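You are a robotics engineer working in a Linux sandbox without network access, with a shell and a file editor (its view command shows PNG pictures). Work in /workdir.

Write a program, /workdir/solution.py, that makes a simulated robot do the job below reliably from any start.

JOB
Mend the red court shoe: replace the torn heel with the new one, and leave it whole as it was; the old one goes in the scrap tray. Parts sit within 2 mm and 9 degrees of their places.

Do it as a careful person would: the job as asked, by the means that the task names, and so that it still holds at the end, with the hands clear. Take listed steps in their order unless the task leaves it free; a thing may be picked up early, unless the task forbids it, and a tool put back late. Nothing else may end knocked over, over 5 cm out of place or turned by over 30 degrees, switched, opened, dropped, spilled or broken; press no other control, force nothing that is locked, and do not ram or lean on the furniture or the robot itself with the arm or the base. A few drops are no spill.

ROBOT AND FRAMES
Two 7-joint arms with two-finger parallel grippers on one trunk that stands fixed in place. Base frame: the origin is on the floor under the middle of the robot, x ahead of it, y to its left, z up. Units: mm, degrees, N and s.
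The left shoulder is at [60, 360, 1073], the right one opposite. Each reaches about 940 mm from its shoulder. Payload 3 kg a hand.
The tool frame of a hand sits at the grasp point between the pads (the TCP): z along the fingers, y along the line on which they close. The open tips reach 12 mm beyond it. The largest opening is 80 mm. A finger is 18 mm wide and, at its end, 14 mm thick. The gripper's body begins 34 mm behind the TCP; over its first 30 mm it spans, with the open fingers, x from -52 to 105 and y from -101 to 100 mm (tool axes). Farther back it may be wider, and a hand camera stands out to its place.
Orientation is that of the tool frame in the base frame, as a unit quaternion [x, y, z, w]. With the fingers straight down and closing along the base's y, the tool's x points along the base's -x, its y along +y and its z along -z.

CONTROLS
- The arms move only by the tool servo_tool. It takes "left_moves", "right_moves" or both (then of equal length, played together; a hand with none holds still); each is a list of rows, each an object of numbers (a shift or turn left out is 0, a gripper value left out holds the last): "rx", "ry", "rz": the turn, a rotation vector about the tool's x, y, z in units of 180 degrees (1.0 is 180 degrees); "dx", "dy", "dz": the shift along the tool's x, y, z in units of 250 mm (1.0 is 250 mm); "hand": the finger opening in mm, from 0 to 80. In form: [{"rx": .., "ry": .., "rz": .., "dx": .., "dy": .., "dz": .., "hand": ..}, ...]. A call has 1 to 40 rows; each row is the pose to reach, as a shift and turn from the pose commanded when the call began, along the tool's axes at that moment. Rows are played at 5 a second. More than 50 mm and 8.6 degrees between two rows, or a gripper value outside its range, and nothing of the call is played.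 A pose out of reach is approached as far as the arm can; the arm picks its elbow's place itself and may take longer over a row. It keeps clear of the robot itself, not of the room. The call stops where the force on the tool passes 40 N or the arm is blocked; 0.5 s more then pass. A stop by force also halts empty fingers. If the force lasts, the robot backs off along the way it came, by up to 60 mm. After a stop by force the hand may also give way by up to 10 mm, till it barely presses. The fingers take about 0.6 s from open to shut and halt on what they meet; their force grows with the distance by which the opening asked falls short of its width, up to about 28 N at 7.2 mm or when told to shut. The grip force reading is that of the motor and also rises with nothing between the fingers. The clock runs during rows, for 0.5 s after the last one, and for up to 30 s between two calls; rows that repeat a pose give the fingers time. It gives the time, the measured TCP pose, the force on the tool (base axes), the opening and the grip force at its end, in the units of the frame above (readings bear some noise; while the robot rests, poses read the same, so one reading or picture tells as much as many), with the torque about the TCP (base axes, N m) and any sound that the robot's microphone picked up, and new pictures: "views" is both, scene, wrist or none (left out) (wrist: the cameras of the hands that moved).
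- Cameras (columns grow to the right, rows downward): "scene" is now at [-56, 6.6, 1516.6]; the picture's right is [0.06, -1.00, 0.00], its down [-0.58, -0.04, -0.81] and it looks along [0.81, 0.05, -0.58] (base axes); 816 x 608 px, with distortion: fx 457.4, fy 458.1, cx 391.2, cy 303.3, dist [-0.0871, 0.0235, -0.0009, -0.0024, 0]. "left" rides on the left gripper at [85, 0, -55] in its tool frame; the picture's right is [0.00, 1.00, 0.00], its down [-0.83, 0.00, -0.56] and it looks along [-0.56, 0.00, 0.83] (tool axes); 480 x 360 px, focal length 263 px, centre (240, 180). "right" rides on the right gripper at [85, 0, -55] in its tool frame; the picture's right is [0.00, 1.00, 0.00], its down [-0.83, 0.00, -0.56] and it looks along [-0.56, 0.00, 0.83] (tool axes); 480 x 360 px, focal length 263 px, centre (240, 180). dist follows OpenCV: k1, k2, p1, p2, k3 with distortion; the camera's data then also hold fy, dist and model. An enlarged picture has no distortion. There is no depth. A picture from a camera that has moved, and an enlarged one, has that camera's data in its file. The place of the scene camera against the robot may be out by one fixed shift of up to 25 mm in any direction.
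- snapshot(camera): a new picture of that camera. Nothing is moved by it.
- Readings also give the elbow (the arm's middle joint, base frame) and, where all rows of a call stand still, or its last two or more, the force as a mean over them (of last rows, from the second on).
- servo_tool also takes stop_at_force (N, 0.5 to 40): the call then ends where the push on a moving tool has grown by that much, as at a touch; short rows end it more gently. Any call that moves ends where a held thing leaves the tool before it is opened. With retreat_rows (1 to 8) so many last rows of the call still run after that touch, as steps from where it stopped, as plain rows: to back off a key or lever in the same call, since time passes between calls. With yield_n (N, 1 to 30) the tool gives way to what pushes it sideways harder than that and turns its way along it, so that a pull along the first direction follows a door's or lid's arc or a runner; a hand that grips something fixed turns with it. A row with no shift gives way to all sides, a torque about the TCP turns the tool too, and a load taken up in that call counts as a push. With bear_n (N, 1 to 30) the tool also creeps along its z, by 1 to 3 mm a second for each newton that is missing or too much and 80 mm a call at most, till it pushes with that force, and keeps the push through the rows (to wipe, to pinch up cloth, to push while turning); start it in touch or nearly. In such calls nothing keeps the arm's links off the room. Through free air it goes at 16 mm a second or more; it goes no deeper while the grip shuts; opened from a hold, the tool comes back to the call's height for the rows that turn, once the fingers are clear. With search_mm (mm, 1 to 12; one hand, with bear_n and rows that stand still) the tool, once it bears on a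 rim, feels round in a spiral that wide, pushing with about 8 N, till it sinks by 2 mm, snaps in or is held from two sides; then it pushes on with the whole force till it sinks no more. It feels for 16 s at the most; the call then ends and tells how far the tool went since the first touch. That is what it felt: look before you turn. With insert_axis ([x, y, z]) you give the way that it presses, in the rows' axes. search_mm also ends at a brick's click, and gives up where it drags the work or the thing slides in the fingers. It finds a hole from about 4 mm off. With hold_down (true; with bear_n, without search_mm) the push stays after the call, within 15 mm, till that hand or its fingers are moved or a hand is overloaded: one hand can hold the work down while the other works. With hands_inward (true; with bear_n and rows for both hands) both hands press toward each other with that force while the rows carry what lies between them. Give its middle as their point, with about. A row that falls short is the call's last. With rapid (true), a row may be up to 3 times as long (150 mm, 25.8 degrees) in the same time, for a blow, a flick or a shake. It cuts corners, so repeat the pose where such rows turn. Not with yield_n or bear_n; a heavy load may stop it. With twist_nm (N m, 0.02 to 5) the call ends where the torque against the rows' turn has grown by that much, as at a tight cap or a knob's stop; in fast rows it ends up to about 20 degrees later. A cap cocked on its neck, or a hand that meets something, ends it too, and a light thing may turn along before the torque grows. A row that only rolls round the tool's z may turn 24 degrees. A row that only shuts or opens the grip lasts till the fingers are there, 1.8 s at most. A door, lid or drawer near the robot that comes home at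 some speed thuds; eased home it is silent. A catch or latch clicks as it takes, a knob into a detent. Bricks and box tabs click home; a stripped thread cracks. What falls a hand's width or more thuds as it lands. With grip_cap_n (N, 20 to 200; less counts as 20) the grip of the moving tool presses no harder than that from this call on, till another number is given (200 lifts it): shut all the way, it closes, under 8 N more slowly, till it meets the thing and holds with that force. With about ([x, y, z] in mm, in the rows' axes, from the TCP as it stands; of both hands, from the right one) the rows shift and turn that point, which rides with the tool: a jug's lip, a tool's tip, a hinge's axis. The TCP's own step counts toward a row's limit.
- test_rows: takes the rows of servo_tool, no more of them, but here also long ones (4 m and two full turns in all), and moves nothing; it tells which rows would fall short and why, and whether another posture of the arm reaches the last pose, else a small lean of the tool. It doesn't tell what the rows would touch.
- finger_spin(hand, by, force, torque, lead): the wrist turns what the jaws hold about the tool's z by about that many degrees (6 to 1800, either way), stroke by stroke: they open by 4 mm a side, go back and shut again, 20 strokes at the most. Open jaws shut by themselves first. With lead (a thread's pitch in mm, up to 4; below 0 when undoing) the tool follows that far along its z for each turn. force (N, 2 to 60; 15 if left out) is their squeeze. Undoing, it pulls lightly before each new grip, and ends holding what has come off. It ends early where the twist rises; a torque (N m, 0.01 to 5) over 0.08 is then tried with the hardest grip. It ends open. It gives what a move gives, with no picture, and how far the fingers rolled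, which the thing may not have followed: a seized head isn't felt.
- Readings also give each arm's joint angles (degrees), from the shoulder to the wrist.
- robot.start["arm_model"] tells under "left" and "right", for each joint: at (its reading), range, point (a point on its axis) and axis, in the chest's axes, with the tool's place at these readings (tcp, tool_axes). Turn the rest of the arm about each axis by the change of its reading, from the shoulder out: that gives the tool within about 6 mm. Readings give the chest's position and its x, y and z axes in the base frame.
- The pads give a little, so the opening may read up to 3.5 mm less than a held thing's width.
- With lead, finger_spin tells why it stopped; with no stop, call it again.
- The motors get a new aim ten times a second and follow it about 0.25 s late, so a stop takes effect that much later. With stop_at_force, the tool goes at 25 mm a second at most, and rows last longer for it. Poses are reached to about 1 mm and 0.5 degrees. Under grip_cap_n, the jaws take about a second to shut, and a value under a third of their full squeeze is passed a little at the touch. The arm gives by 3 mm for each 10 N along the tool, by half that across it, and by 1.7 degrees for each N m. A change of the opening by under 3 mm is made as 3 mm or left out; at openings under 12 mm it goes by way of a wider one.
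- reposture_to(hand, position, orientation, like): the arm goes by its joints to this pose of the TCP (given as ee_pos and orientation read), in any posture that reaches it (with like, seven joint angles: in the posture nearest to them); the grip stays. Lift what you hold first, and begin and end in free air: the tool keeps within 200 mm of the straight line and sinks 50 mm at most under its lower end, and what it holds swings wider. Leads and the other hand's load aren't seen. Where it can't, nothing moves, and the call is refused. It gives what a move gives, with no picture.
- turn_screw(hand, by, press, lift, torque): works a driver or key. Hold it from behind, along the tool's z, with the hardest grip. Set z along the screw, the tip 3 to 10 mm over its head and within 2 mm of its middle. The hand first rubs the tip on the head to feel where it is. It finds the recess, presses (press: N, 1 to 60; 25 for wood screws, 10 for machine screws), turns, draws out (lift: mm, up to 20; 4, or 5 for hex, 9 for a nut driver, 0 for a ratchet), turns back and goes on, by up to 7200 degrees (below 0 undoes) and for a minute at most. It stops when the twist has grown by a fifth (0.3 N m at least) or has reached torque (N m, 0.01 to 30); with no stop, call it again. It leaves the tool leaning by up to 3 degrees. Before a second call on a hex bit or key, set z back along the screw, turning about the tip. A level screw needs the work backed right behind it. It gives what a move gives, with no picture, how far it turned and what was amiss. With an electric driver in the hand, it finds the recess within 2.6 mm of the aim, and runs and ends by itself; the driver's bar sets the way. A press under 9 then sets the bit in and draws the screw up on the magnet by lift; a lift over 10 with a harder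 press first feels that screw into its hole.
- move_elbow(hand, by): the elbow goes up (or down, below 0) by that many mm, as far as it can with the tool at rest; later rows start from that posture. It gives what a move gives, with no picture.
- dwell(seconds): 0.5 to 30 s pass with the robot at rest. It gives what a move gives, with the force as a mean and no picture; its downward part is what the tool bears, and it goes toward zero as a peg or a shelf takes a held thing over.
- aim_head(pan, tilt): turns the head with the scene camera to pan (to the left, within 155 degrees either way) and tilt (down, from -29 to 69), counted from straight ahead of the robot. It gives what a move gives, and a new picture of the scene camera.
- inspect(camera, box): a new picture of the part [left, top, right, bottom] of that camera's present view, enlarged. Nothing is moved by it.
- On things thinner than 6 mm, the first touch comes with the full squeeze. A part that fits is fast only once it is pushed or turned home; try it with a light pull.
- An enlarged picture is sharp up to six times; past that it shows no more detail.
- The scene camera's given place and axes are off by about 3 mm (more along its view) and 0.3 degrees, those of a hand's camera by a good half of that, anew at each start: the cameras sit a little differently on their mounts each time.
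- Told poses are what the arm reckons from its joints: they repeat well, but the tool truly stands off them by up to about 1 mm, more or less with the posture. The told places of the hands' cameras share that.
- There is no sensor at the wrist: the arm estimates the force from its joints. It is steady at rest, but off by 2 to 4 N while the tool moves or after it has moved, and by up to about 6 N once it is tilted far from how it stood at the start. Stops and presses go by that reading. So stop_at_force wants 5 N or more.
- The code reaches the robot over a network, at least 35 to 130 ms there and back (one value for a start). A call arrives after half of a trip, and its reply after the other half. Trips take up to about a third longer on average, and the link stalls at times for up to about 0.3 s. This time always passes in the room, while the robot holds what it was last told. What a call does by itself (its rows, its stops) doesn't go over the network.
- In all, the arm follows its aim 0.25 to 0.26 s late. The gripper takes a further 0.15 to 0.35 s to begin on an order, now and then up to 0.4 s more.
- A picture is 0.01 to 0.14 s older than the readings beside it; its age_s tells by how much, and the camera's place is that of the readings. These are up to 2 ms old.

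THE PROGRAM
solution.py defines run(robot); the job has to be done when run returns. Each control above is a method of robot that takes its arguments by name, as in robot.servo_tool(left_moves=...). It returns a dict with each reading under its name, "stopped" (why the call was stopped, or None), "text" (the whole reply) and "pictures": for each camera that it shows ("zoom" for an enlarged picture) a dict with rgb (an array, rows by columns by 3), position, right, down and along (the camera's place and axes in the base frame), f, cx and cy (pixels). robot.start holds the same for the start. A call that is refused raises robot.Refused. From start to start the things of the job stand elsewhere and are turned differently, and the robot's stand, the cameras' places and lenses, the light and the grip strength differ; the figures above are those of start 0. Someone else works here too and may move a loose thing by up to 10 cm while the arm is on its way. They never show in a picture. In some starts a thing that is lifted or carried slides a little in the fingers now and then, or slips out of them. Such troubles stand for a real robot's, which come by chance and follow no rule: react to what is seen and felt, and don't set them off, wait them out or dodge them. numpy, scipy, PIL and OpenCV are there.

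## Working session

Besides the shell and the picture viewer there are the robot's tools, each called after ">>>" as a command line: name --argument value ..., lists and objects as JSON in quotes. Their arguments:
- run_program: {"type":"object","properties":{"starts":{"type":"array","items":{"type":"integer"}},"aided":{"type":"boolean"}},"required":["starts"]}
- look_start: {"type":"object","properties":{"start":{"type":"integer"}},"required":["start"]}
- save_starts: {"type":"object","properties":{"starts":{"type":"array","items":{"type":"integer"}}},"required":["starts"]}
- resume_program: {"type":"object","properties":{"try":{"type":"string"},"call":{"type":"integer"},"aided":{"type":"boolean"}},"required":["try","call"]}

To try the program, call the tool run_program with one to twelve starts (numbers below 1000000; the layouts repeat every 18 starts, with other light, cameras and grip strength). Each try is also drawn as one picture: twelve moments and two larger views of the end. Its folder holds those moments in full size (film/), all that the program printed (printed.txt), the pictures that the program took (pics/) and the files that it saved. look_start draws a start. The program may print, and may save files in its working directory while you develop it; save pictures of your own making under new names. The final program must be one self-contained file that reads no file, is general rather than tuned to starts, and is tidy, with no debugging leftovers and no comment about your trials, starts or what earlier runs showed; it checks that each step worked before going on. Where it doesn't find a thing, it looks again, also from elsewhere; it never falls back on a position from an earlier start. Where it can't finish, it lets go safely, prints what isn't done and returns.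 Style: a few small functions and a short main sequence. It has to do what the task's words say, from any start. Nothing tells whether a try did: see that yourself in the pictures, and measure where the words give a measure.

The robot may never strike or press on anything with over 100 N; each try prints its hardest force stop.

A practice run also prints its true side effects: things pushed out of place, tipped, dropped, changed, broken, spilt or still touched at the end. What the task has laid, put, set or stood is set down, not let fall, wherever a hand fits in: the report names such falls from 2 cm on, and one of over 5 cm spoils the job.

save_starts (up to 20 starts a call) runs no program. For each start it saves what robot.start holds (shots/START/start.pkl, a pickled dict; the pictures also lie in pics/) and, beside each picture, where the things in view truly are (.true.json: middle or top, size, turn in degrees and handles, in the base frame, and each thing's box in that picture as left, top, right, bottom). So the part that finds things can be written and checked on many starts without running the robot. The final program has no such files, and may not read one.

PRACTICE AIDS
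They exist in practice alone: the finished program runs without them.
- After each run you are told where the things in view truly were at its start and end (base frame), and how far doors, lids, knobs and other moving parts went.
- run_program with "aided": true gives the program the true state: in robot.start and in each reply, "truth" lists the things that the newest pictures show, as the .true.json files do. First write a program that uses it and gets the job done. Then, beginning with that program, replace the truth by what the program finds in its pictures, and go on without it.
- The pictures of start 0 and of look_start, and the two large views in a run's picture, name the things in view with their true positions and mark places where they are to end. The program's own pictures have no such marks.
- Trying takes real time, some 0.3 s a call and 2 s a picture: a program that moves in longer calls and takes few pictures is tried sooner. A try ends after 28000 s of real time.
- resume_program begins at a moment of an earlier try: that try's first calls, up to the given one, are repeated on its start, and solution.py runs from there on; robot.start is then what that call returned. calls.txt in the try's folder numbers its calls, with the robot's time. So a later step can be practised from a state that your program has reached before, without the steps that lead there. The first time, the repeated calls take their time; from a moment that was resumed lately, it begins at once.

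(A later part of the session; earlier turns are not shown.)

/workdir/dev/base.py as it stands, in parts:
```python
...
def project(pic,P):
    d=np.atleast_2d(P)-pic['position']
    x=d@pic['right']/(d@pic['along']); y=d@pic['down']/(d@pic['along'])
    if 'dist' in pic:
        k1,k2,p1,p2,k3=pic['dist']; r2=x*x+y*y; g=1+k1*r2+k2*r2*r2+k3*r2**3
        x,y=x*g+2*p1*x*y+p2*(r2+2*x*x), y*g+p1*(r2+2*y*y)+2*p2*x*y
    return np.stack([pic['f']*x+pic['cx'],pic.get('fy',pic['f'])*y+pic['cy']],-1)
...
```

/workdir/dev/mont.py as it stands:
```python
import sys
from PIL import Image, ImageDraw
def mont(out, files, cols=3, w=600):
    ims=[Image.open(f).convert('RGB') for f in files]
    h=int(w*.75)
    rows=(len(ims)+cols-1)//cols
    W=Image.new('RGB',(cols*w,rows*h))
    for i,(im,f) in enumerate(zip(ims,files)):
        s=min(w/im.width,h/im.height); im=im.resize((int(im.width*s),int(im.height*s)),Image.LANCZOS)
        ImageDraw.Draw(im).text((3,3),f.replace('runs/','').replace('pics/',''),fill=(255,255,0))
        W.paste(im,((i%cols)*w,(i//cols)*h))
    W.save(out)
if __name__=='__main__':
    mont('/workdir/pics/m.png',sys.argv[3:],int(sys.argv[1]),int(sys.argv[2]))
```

>>> run_program --starts '[0]' --aided true

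```text
start 0: the program ran to its end; ended at 86 s after 58 calls; force stops 0; side effects: none; picture: runs/008_start0/film.png
truly, at the start (base frame, mm): new heel middle [657.0, 96.0, 873.0], turned -39.0 degrees; small heel tip middle [761.0, -126.0, 1006.0], turned 90.0 degrees; torn heel middle [761.0, -126.0, 984.0], turned 90.0 degrees; scrap tray top [700.0, -228.0, 854.0], turned -93.0 degrees; red court shoe middle [762.0, -35.0, 945.0], turned 90.0 degrees; scrap tray middle [700.0, -228.0, 864.0], turned -93.0 degrees
truly, at the end (base frame, mm): new heel middle [657.0, 96.0, 873.0], turned -39.0 degrees; small heel tip middle [759.0, -127.0, 1006.0], turned 89.0 degrees; torn heel middle [759.0, -126.0, 984.0], turned 89.0 degrees; scrap tray top [700.0, -228.0, 854.0], turned -93.0 degrees; red court shoe middle [762.0, -35.0, 945.0], turned 89.0 degrees; scrap tray middle [700.0, -228.0, 864.0], turned -93.0 degrees; leaflet middle [940.0, -48.0, 983.0], turned -91.0 degrees; drilled block middle [663.0, -54.0, 862.0], turned -57.0 degrees; top stock chest drawer middle [755.0, 50.0, 723.0], slid to 0.0 (shut 0.0, open 343.0)
truly, parts that move: top stock chest drawer slides from 0 (shut) to 343 (open) mm: 0 at the start, 0 to 0 on the way, 0 at the end
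0. 0. 0.] F [0.5, -0.8, 0.4] w 79.9 0.1 stop  []
r 45.9 to [ 615.4  -54.  1021.5] at [ 615.8  -53.8 1022. ] re [ 0.2  0.1 -0.2] F [1.1, -1.3, -0.9] w 79.9 0.0 stop  []
r 47.3 to [615.4 -54.  971.5] at [615.4 -54.5 971.3] re [ 0.1  0.1 -0.2] F [0.7, -0.8, 1.4] w 79.9 0.1 stop  []
r 49.2 to [ 668.3  -54.  1050.7] at [ 668.8  -54.1 1050.6] re [0.1 0.1 0.1] F [0.1, -0.3, -0.2] w 79.9 0.0 stop  []
r 50.6 to [ 668.3  -54.  1000.7] at [ 668.4  -54.1 1000.8] re [0.1 0.2 0.1] F [1.4, 0.4, 1.4] w 79.9 0.1 stop  []
r 53.3 to [ 562.2 -112.2 1015.8] at [ 562.  -112.2 1016.6] re [ 0.  0. -0.] F [-0.4, -0.7, -0.6] w 79.9 0.0 stop  []
r 54.8 to [ 562.2 -112.2  965.8] at [ 562.5 -111.9  965.7] re [ 0.  0. -0.] F [0.2, 0.7, 0.6] w 79.9 0.0 stop  []
r 57.5 to [ 609.5  -23.1 1035.6] at [ 609.8  -23.3 1035.3] re [-0.  -0.  -0.2] F [0.6, -2.2, 0.2] w 79.9 0.0 stop  []
r 58.9 to [609.5 -23.1 985.6] at [609.8 -23.4 985.9] re [-0.1 -0.1 -0.1] F [0.7, -0.4, -0.8] w 79.9 0.0 stop  []
r 60.8 to [ 600.  -80. 1120.] at [ 600.4  -80.6 1120.2] re [-0.1 -0.1 -0.1] F [0.2, -0.6, -0.3] w 79.9 0.0 stop  []
r 65.2 to [ 761.  -145.8 1135.2] at [ 761.7 -146.6 1135.6] re [0.1 0.1 0.2] F [-0.3, -0.3, 0.2] w 79.9 0.2 stop  []
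r 66.6 to [ 761.  -145.8 1085.2] at [ 761.3 -146.3 1085.2] re [0.1 0.1 0. ] F [0.9, -0.9, 1.0] w 79.9 0.1 stop  []
r 68.3 to [ 761.  -112.2 1136.3] at [ 760.2 -116.8 1130.2] re [ 2.9 -0.  -0.2] F [0.3, 0.8, -0.9] w 79.9 0.1 stop  []
r 69.7 to [ 761.  -112.2 1086.3] at [ 760.1 -114.5 1080.7] re [ 2.9 -0.  -0.2] F [-0.6, 0.9, 1.0] w 79.9 0.2 stop  []
r 73.4 to [ 741.7 -126.5 1135.2] at [ 740.5 -130.7 1129.1] re [ 2.9 -0.   0. ] F [0.4, 0.7, -0.3] w 79.9 0.0 stop  []
r 74.8 to [ 741.7 -126.5 1085.2] at [ 741.1 -128.4 1078.9] re [ 2.9 -0.   0.2] F [0.5, -1.3, 0.8] w 79.9 0.0 stop  []
r 76.7 to [ 706.7 -126.5 1115.4] at [ 706.4 -129.9 1108.9] re [ 2.9 -0.1 -0. ] F [0.3, 0.0, -0.8] w 79.9 0.1 stop  []
r 78.1 to [ 706.7 -126.5 1065.4] at [ 706.1 -127.6 1059.3] re [ 2.9 -0.1 -0. ] F [-0.2, -0.9, -2.5] w 79.9 0.1 stop  []
r 80.4 to [ 734.  -153.5 1127.6] at [ 733.7 -157.6 1120. ] re [ 2.8 -0.2 -0. ] F [1.3, -0.6, -0.4] w 79.9 0.0 stop  []
r 81.8 to [ 734.  -153.5 1077.6] at [ 733.7 -154.9 1069.9] re [ 2.8 -0.2 -0.1] F [1.7, 0.7, 1.1] w 79.9 0.1 stop  []
r 84.1 to [ 761.  -180.8 1115.4] at [ 760.3 -184.1 1106.5] re [ 2.6 -0.2  0. ] F [0.9, 1.2, -0.1] w 79.9 0.0 stop  []
r 85.5 to [ 761.  -180.8 1065.4] at [ 760.3 -181.9 1056.7] re [ 2.6 -0.2 -0.1] F [0.2, 0.1, 0.5] w 79.9 0.0 stop  []
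```

```bash
cd /workdir; D=$(ls -d runs/* | tail -1); ls $D; python3 dev/mont.py 6 330 $D/pics/*zoom.png
```

```text
calls.txt
film
film.png
pics
printed.txt
shapes.pkl
solution.py
```

View /workdir/pics/m.png

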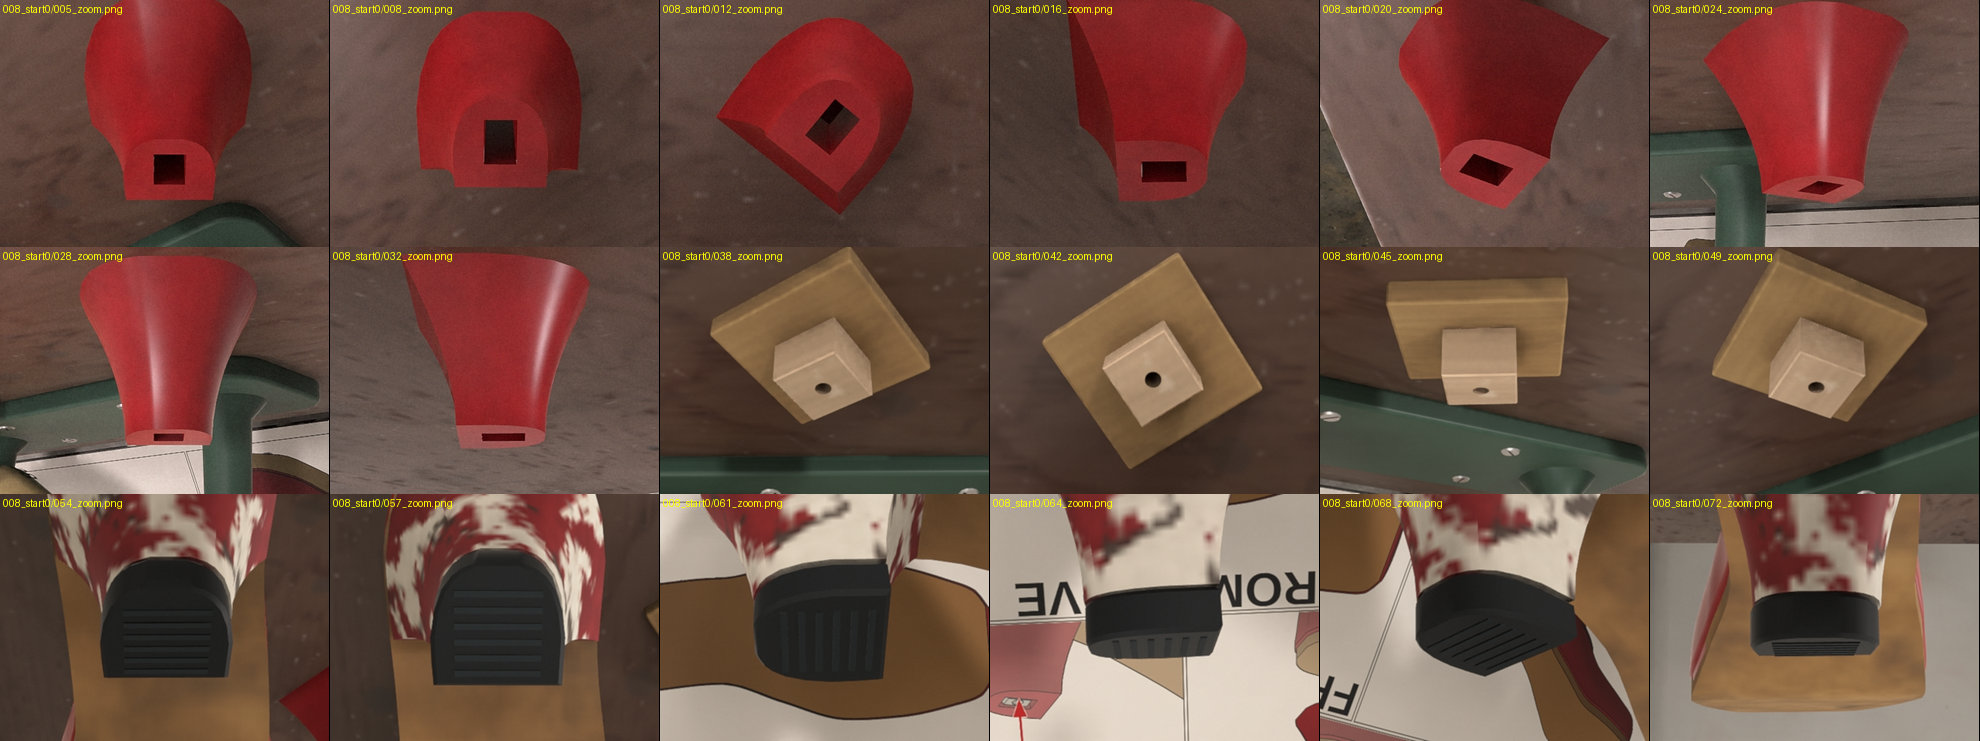

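```bash
cd /workdir; cat > dev/vis0.py <<'EOF'
import numpy as np, cv2
from scipy.spatial.transform import Rotation as Rot
from scipy.ndimage import map_coordinates
from scipy.optimize import least_squares
np.set_printoptions(suppress=True,precision=2,linewidth=200)
def frame(at=(0,0,0),yaw=0.,pitch=0.):
    T=np.eye(4); T[:3,:3]=Rot.from_euler('ZY',[yaw,pitch],degrees=True).as_matrix(); T[:3,3]=at; return T
def carry(T,P): return np.asarray(P,float)@T[:3,:3].T+T[:3,3]
def project(pic,P):
    d=P-pic['position']; z=d@pic['along']
    return np.stack([pic['cx']+pic['f']*(d@pic['right'])/z,pic['cy']+pic['f']*(d@pic['down'])/z],-1)
def outline(layers,T,pic,gap=1.0):
    H,W=pic['rgb'].shape[:2]; cover=np.zeros((H,W),np.uint8); out=[]
    for li,(rings,w) in enumerate(layers):
        pts=[];nor=[]
        for k in range(max(1,len(rings)-1)):
            V=np.concatenate(rings[k:k+2]); uv=project(pic,carry(T,V))
            i=cv2.convexHull(uv.astype(np.float32),returnPoints=False)[:,0]
            cv2.fillConvexPoly(cover,np.round(uv[i]*16).astype(np.int32),1,shift=4)
            for a,b in zip(i,np.roll(i,-1)):
                n=int(np.ceil(np.linalg.norm(V[b]-V[a])/gap)); t=uv[b]-uv[a]
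                pts+=[V[a]+(V[b]-V[a])*(j+.5)/n for j in range(n)]; nor+=[np.array([t[1],-t[0]])/np.hypot(*t)]*n
        pts=np.array(pts);nor=np.array(nor)
        q=np.round(project(pic,carry(T,pts))+2*nor).astype(int)
        ok=(q[:,0]>3)&(q[:,0]<W-4)&(q[:,1]>3)&(q[:,1]<H-4)
        ok[ok]=cover[q[ok,1],q[ok,0]]==0
        out.append((pts[ok],nor[ok],w))
    return out
def edges(pic,uv,nor,w,reach):
    g=cv2.GaussianBlur(np.log(pic['rgb']+12.).astype(np.float32)@np.float32(w),(0,0),1.3)
    s=np.arange(-reach-2,reach+3.)
    q=uv[:,None]+s[None,:,None]*nor[:,None]
    p=map_coordinates(g,[q[...,1],q[...,0]],order=1,mode='nearest')
    d=p[:,:-2]-p[:,2:]; i=np.argmax(d[:,1:-1],1)+1; r=np.arange(len(i))
    a,b,c=d[r,i-1],d[r,i],d[r,i+1]
    off=s[i+1]+np.clip((a-c)/(2*np.minimum(a-2*b+c,-1e-6)),-1,1)
    return uv+off[:,None]*nor,b
def dee(front,back,half,z,knee=0.5,e=2.0,n=15):
    a=np.linspace(-np.pi/2,np.pi/2,n); k=back+(front-back)*knee
    x=k-(k-back)*np.abs(np.cos(a))**(2/e); y=half*np.sign(a)*np.abs(np.sin(a))**(2/e)
    return np.c_[np.r_[x,front,front],np.r_[y,half,-half],np.full(n+2,z)]
def rect(a,b,z): return np.array([[a,b,z],[-a,b,z],[-a,-b,z],[a,-b,z]],float)*[.5,.5,1]
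def disc(d,z,n=16):
    a=np.arange(n)*2*np.pi/n; return np.c_[d/2*np.cos(a),d/2*np.sin(a),np.full(n,z)]
def draw(layers,T,pic,col=(0,255,0)):
    im=np.ascontiguousarray(pic['rgb']).copy()
    for P,n,w in outline(layers,T,pic):
        for u in project(pic,carry(T,P)): cv2.circle(im,tuple(np.round(u*16).astype(int)),12,col,-1,shift=4)
    return im
def sheet(ims,cols,path,w=480):
    ims=[cv2.resize(i,(w,w*3//4),interpolation=cv2.INTER_AREA) for i in ims]
    while len(ims)%cols: ims.append(np.zeros_like(ims[0]))
    cv2.imwrite(path,np.vstack([np.hstack(ims[i:i+cols]) for i in range(0,len(ims),cols)])[...,::-1])
EOF
cat > dev/shape.py <<'EOF'
import sys,pickle; sys.path.insert(0,'dev')
from vis0 import *
D=pickle.load(open('runs/008_start0/shapes.pkl','rb'))
RED=(1,-1,0);DARK=(-.6,-.4,0)
def heel(q):
    f0,b0,h0,f1,b1,h1,H,p,pb,knee,e,ha,hb=q
    R=[dee(f0+(f1-f0)*t**p,b0+(b1-b0)*t**pb,h0+(h1-h0)*t**p,-H*t,knee,e) for t in np.linspace(0,1,7)]
    return [([rect(ha,hb,0)],(-1,0,0)),(R,RED)]
def block(q):
    d,a,h,b,H,a2=q
    return [([disc(d,0)],DARK),([rect(a2,a2,0),rect(a,a,-1),rect(a,a,-h)],(0,0,1)),([rect(b,b,-h),rect(b,b,-H)],(.5,.5,0))]
def tip(q):
    f,b,h,H,knee,e,c=q
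    return [([dee(f,b,h,0,knee,e),dee(f,b,h,H-1,knee,e),dee(f-c,b+c,h-c,H,knee,e)],DARK)]
def fit(label,make,q0,x0,sl=slice(None),prior=1.):
    pics=[p for l,p in D if l==label][sl]; n=len(pics); q0=np.array(q0,float)
    x=np.r_[x0,q0,np.zeros(3*n)]; m=len(q0)
    T=lambda x,i: frame(x[:3]+x[4+m+3*i:7+m+3*i],x[3])
    for reach in (30,25,20,12,8,6,4,4,3,3):
        data=[]
        for i,pic in enumerate(pics):
            base=outline(make(x[4:4+m]),T(x,i),pic)
            for li,(P,nor,w) in enumerate(base):
                e,s=edges(pic,project(pic,carry(T(x,i),P)),nor,w,reach)
                L=make(x[4:4+m])[li][0]; V=np.concatenate(L)
                # express samples by nearest vertices
                d=np.linalg.norm(P[:,None]-V[None],axis=2); best=[]
                for j,pp in enumerate(P):
                    A=V[:,None]; B=V[None]; AB=B-A; t=np.clip(((pp-A)*AB).sum(-1)/((AB*AB).sum(-1)+1e-9),0,1)
                    dd=np.linalg.norm(A+t[...,None]*AB-pp,axis=-1)+1e-5*np.linalg.norm(AB,axis=-1); a,b=np.unravel_index(dd.argmin(),dd.shape); best.append((a,b,t[a,b]))
                if len(P): data.append((i,li,np.array(best),nor,e,np.clip(s/.1,0,1)))
        def res(x):
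            L=[np.concatenate(l[0]) for l in make(x[4:4+m])]; out=[]
            for i,li,b,nor,e,wt in data:
                P=L[li][b[:,0].astype(int)]*(1-b[:,2:])+L[li][b[:,1].astype(int)]*b[:,2:]
                out.append(((project(pics[i],carry(T(x,i),P))-e)*nor).sum(1)*wt)
            return np.r_[np.concatenate(out),(x[4:4+m]-q0)*prior*(1 if reach<15 else 10),x[4+m:]*3]
        r=least_squares(res,x,loss='soft_l1',f_scale=1.,max_nfev=15); x=r.x
    print(label,x[:4],'\n q',x[4:4+m],'\n off',x[4+m:].reshape(-1,3).tolist().__repr__()[:0],np.abs(x[4+m:]).max(),'med res',np.median(np.abs(r.fun)))
    return [draw(make(x[4:4+m]),T(x,i),p) for i,p in enumerate(pics)]
ims=fit('heel',heel,[13,-13,13,33,-23,26,46,1.6,1.6,.5,2.2,12.5,9],[653,99,896,-39],prior=.3)
ims+=fit('block',block,[4.5,22,18,52,24,21],[663,-54,874,-57],prior=.3)
ims+=fit('tip',tip,[13,-13,13,8,.5,2.2,.8],[761,-126.5,1008,90],slice(0,3),prior=.3)
sheet(ims,5,'pics/m.png',400)
EOF
time python3 dev/shape.py
```

```text
heel [655.89  97.69 893.18 -39.2 ] 
 q [ 13.41 -12.44  12.98  29.13 -27.41  28.09  46.85   1.73   1.67   0.72   2.6   12.73   8.64] 
 off  1.9825631830155996 med res 0.3895578377200434
block [664.21 -54.78 874.03 -57.28] 
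 q [ 4.66 21.81 16.31 51.04 23.79 20.16] 
 off  0.7779401028223059 med res 0.35976835994027795
tip [ 760.81 -127.42 1006.33   89.27] 
 q [ 12.55 -12.55  12.41   9.67   0.61   2.37   1.21] 
 off  1.7378530023413212 med res 0.5292325541481302/workdir/dev/vis0.py:40: RuntimeWarning: divide by zero encountered in power
  x=k-(k-back)*np.abs(np.cos(a))**(2/e); y=half*np.sign(a)*np.abs(np.sin(a))**(2/e)
/workdir/dev/vis0.py:40: RuntimeWarning: invalid value encountered in multiply
  x=k-(k-back)*np.abs(np.cos(a))**(2/e); y=half*np.sign(a)*np.abs(np.sin(a))**(2/e)

real	0m36.420s
user	0m40.705s
sys	0m0.629s
```

View /workdir/pics/m.png

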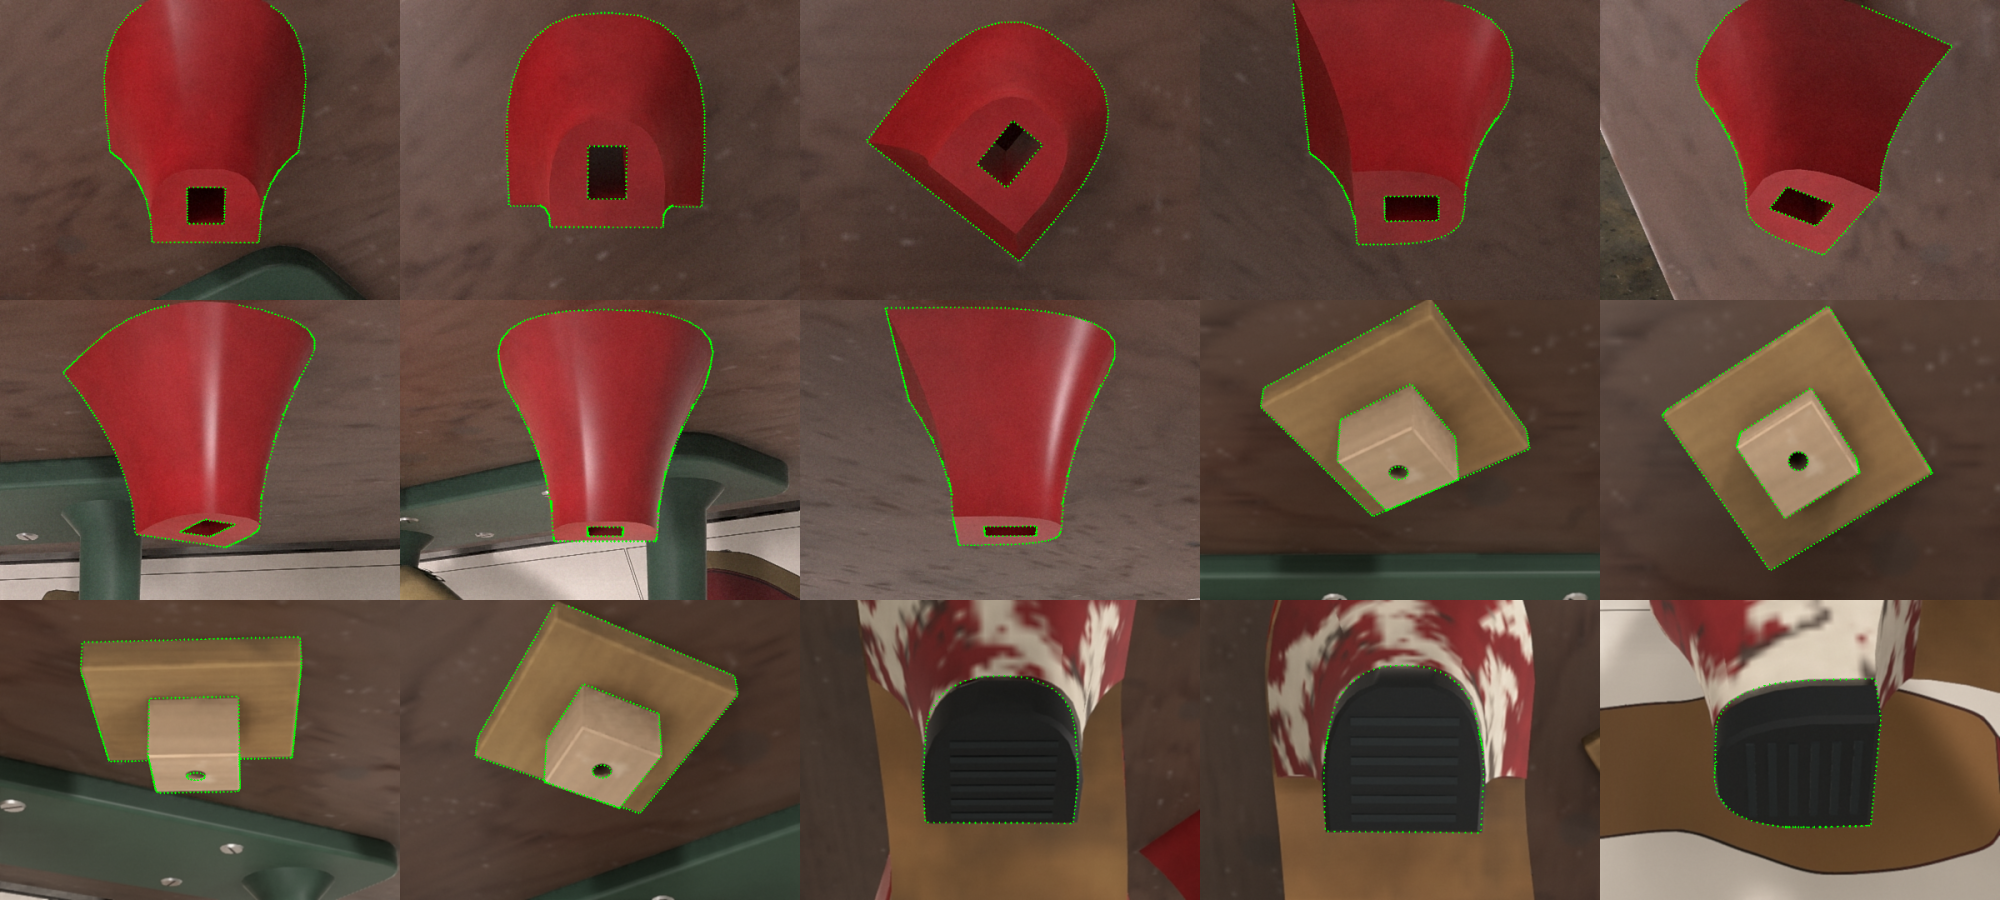

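```bash
cd /workdir; cat > dev/ortho.py <<'EOF'
import sys,json; sys.path.insert(0,'dev')
from vis0 import *
def load(p):
    d=json.load(open(p+'.json')); d={k:(np.array(v) if isinstance(v,list) else v) for k,v in d.items()}; d['rgb']=cv2.imread(p+'.png')[...,::-1].copy(); return d
def ortho(pic,z,x0,x1,y0,y1,s,step):
    X,Y=np.meshgrid(np.arange(x1,x0,-1/s),np.arange(y1,y0,-1/s),indexing='ij')
    uv=project(pic,np.stack([X,Y,np.full_like(X,z)],-1)).astype(np.float32)
    im=cv2.remap(pic['rgb'],uv[...,0],uv[...,1],cv2.INTER_CUBIC)
    im=np.clip(im*1.5,0,255).astype(np.uint8)
    for x in np.arange(np.ceil(x0/step)*step,x1,step):
        r=int((x1-x)*s); im[r,::4]=(255,255,0); cv2.putText(im,str(int(x)),(0,r),0,.4,(255,255,0))
    for y in np.arange(np.ceil(y0/step)*step,y1,step):
        c=min(int((y1-y)*s),im.shape[1]-1); im[::4,c]=(255,255,0); cv2.putText(im,str(int(y)),(c,12),0,.4,(255,255,0))
    return im
if __name__=='__main__':
    a=ortho(load('runs/002_start0/pics/002_zoom'),858,680,840,-180,120,3,20)
    b=ortho(load('runs/002_start0/pics/013_right'),858,680,840,-180,120,3,20)
    c=ortho(load('runs/006_start0/pics/030_zoom'),1007,745,777,-141.5,-111.5,15,5)
    d=ortho(load('runs/005_start0/pics/006_right'),878,610,770,-310,-160,3,20)
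    cv2.imwrite('pics/m.png',np.vstack([np.hstack([a,c]),np.hstack([b,d])])[...,::-1])
EOF
python3 dev/ortho.py
```

```text
Traceback (most recent call last):
  File "/workdir/dev/ortho.py", line 16, in <module>
    a=ortho(load('runs/002_start0/pics/002_zoom'),858,680,840,-180,120,3,20)
  File "/workdir/dev/ortho.py", line 11, in ortho
    r=int((x1-x)*s); im[r,::4]=(255,255,0); cv2.putText(im,str(int(x)),(0,r),0,.4,(255,255,0))
                     ~~^^^^^^^
IndexError: index 480 is out of bounds for axis 0 with size 480
```

View /workdir/pics/m.png

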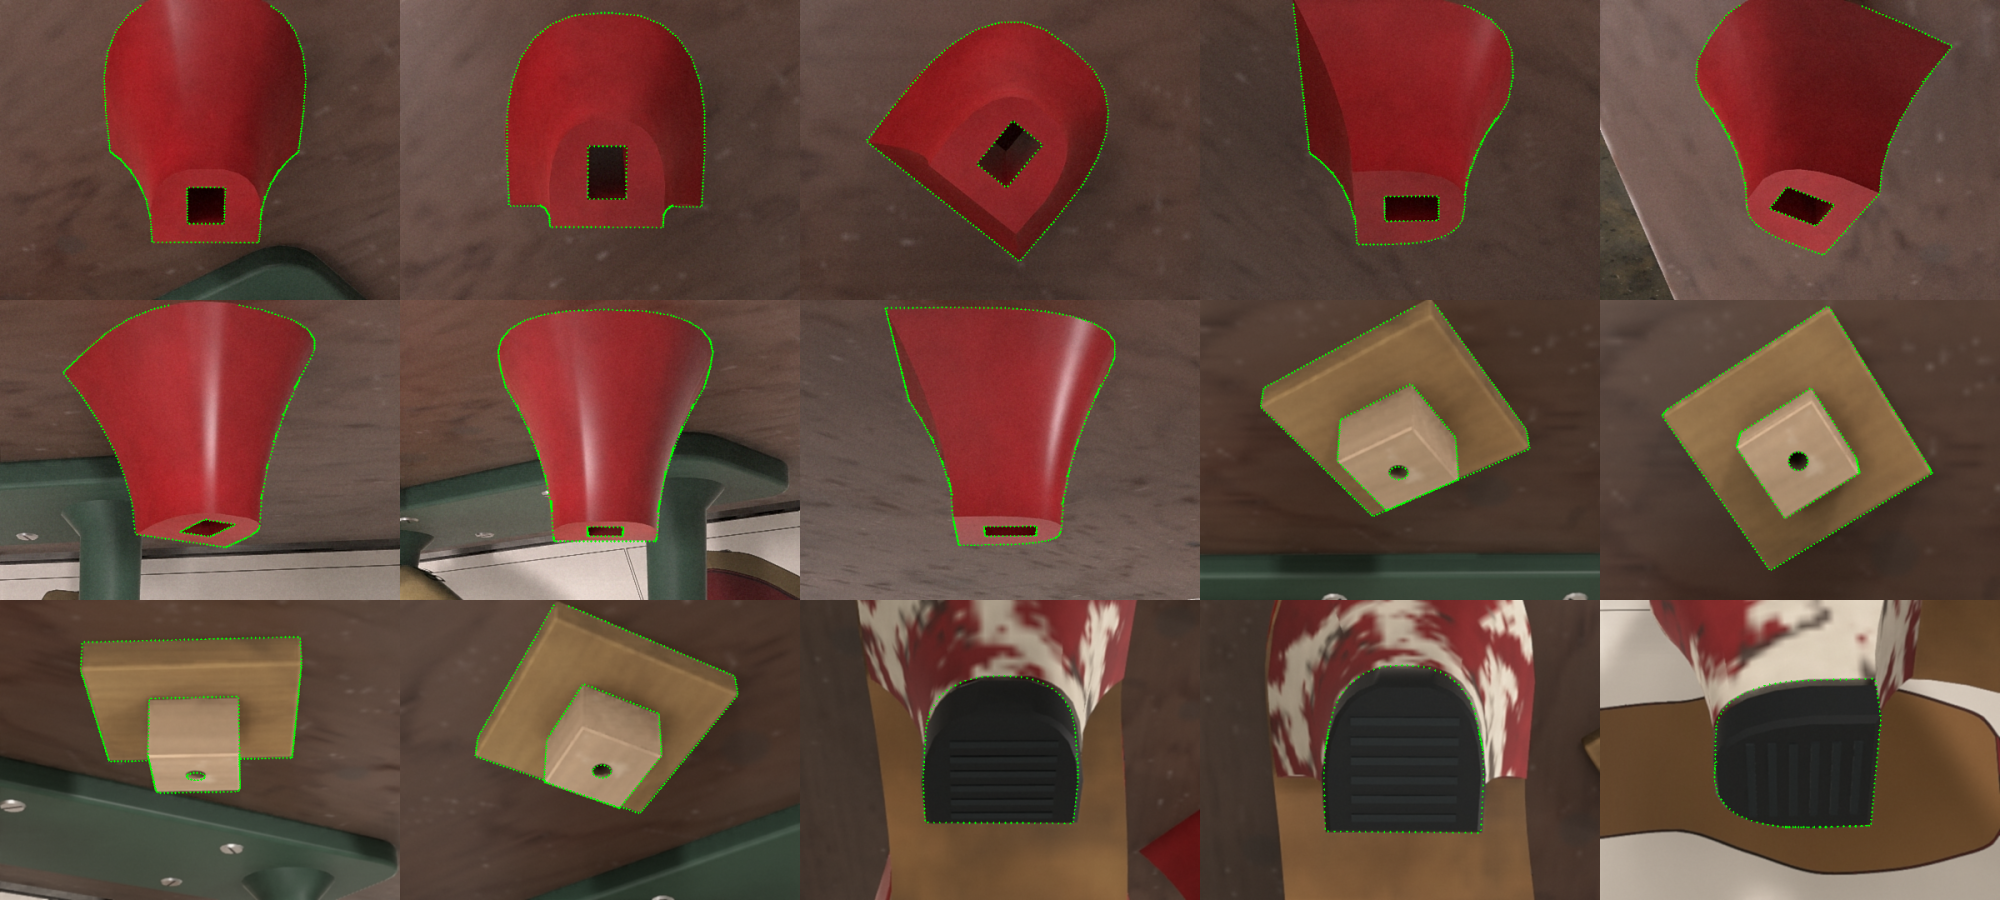

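```bash
cd /workdir; sed -i 's/r=int((x1-x)\*s);/r=min(int((x1-x)*s),im.shape[0]-1);/' dev/ortho.py; python3 dev/ortho.py && echo ok
```

```text
ok
```

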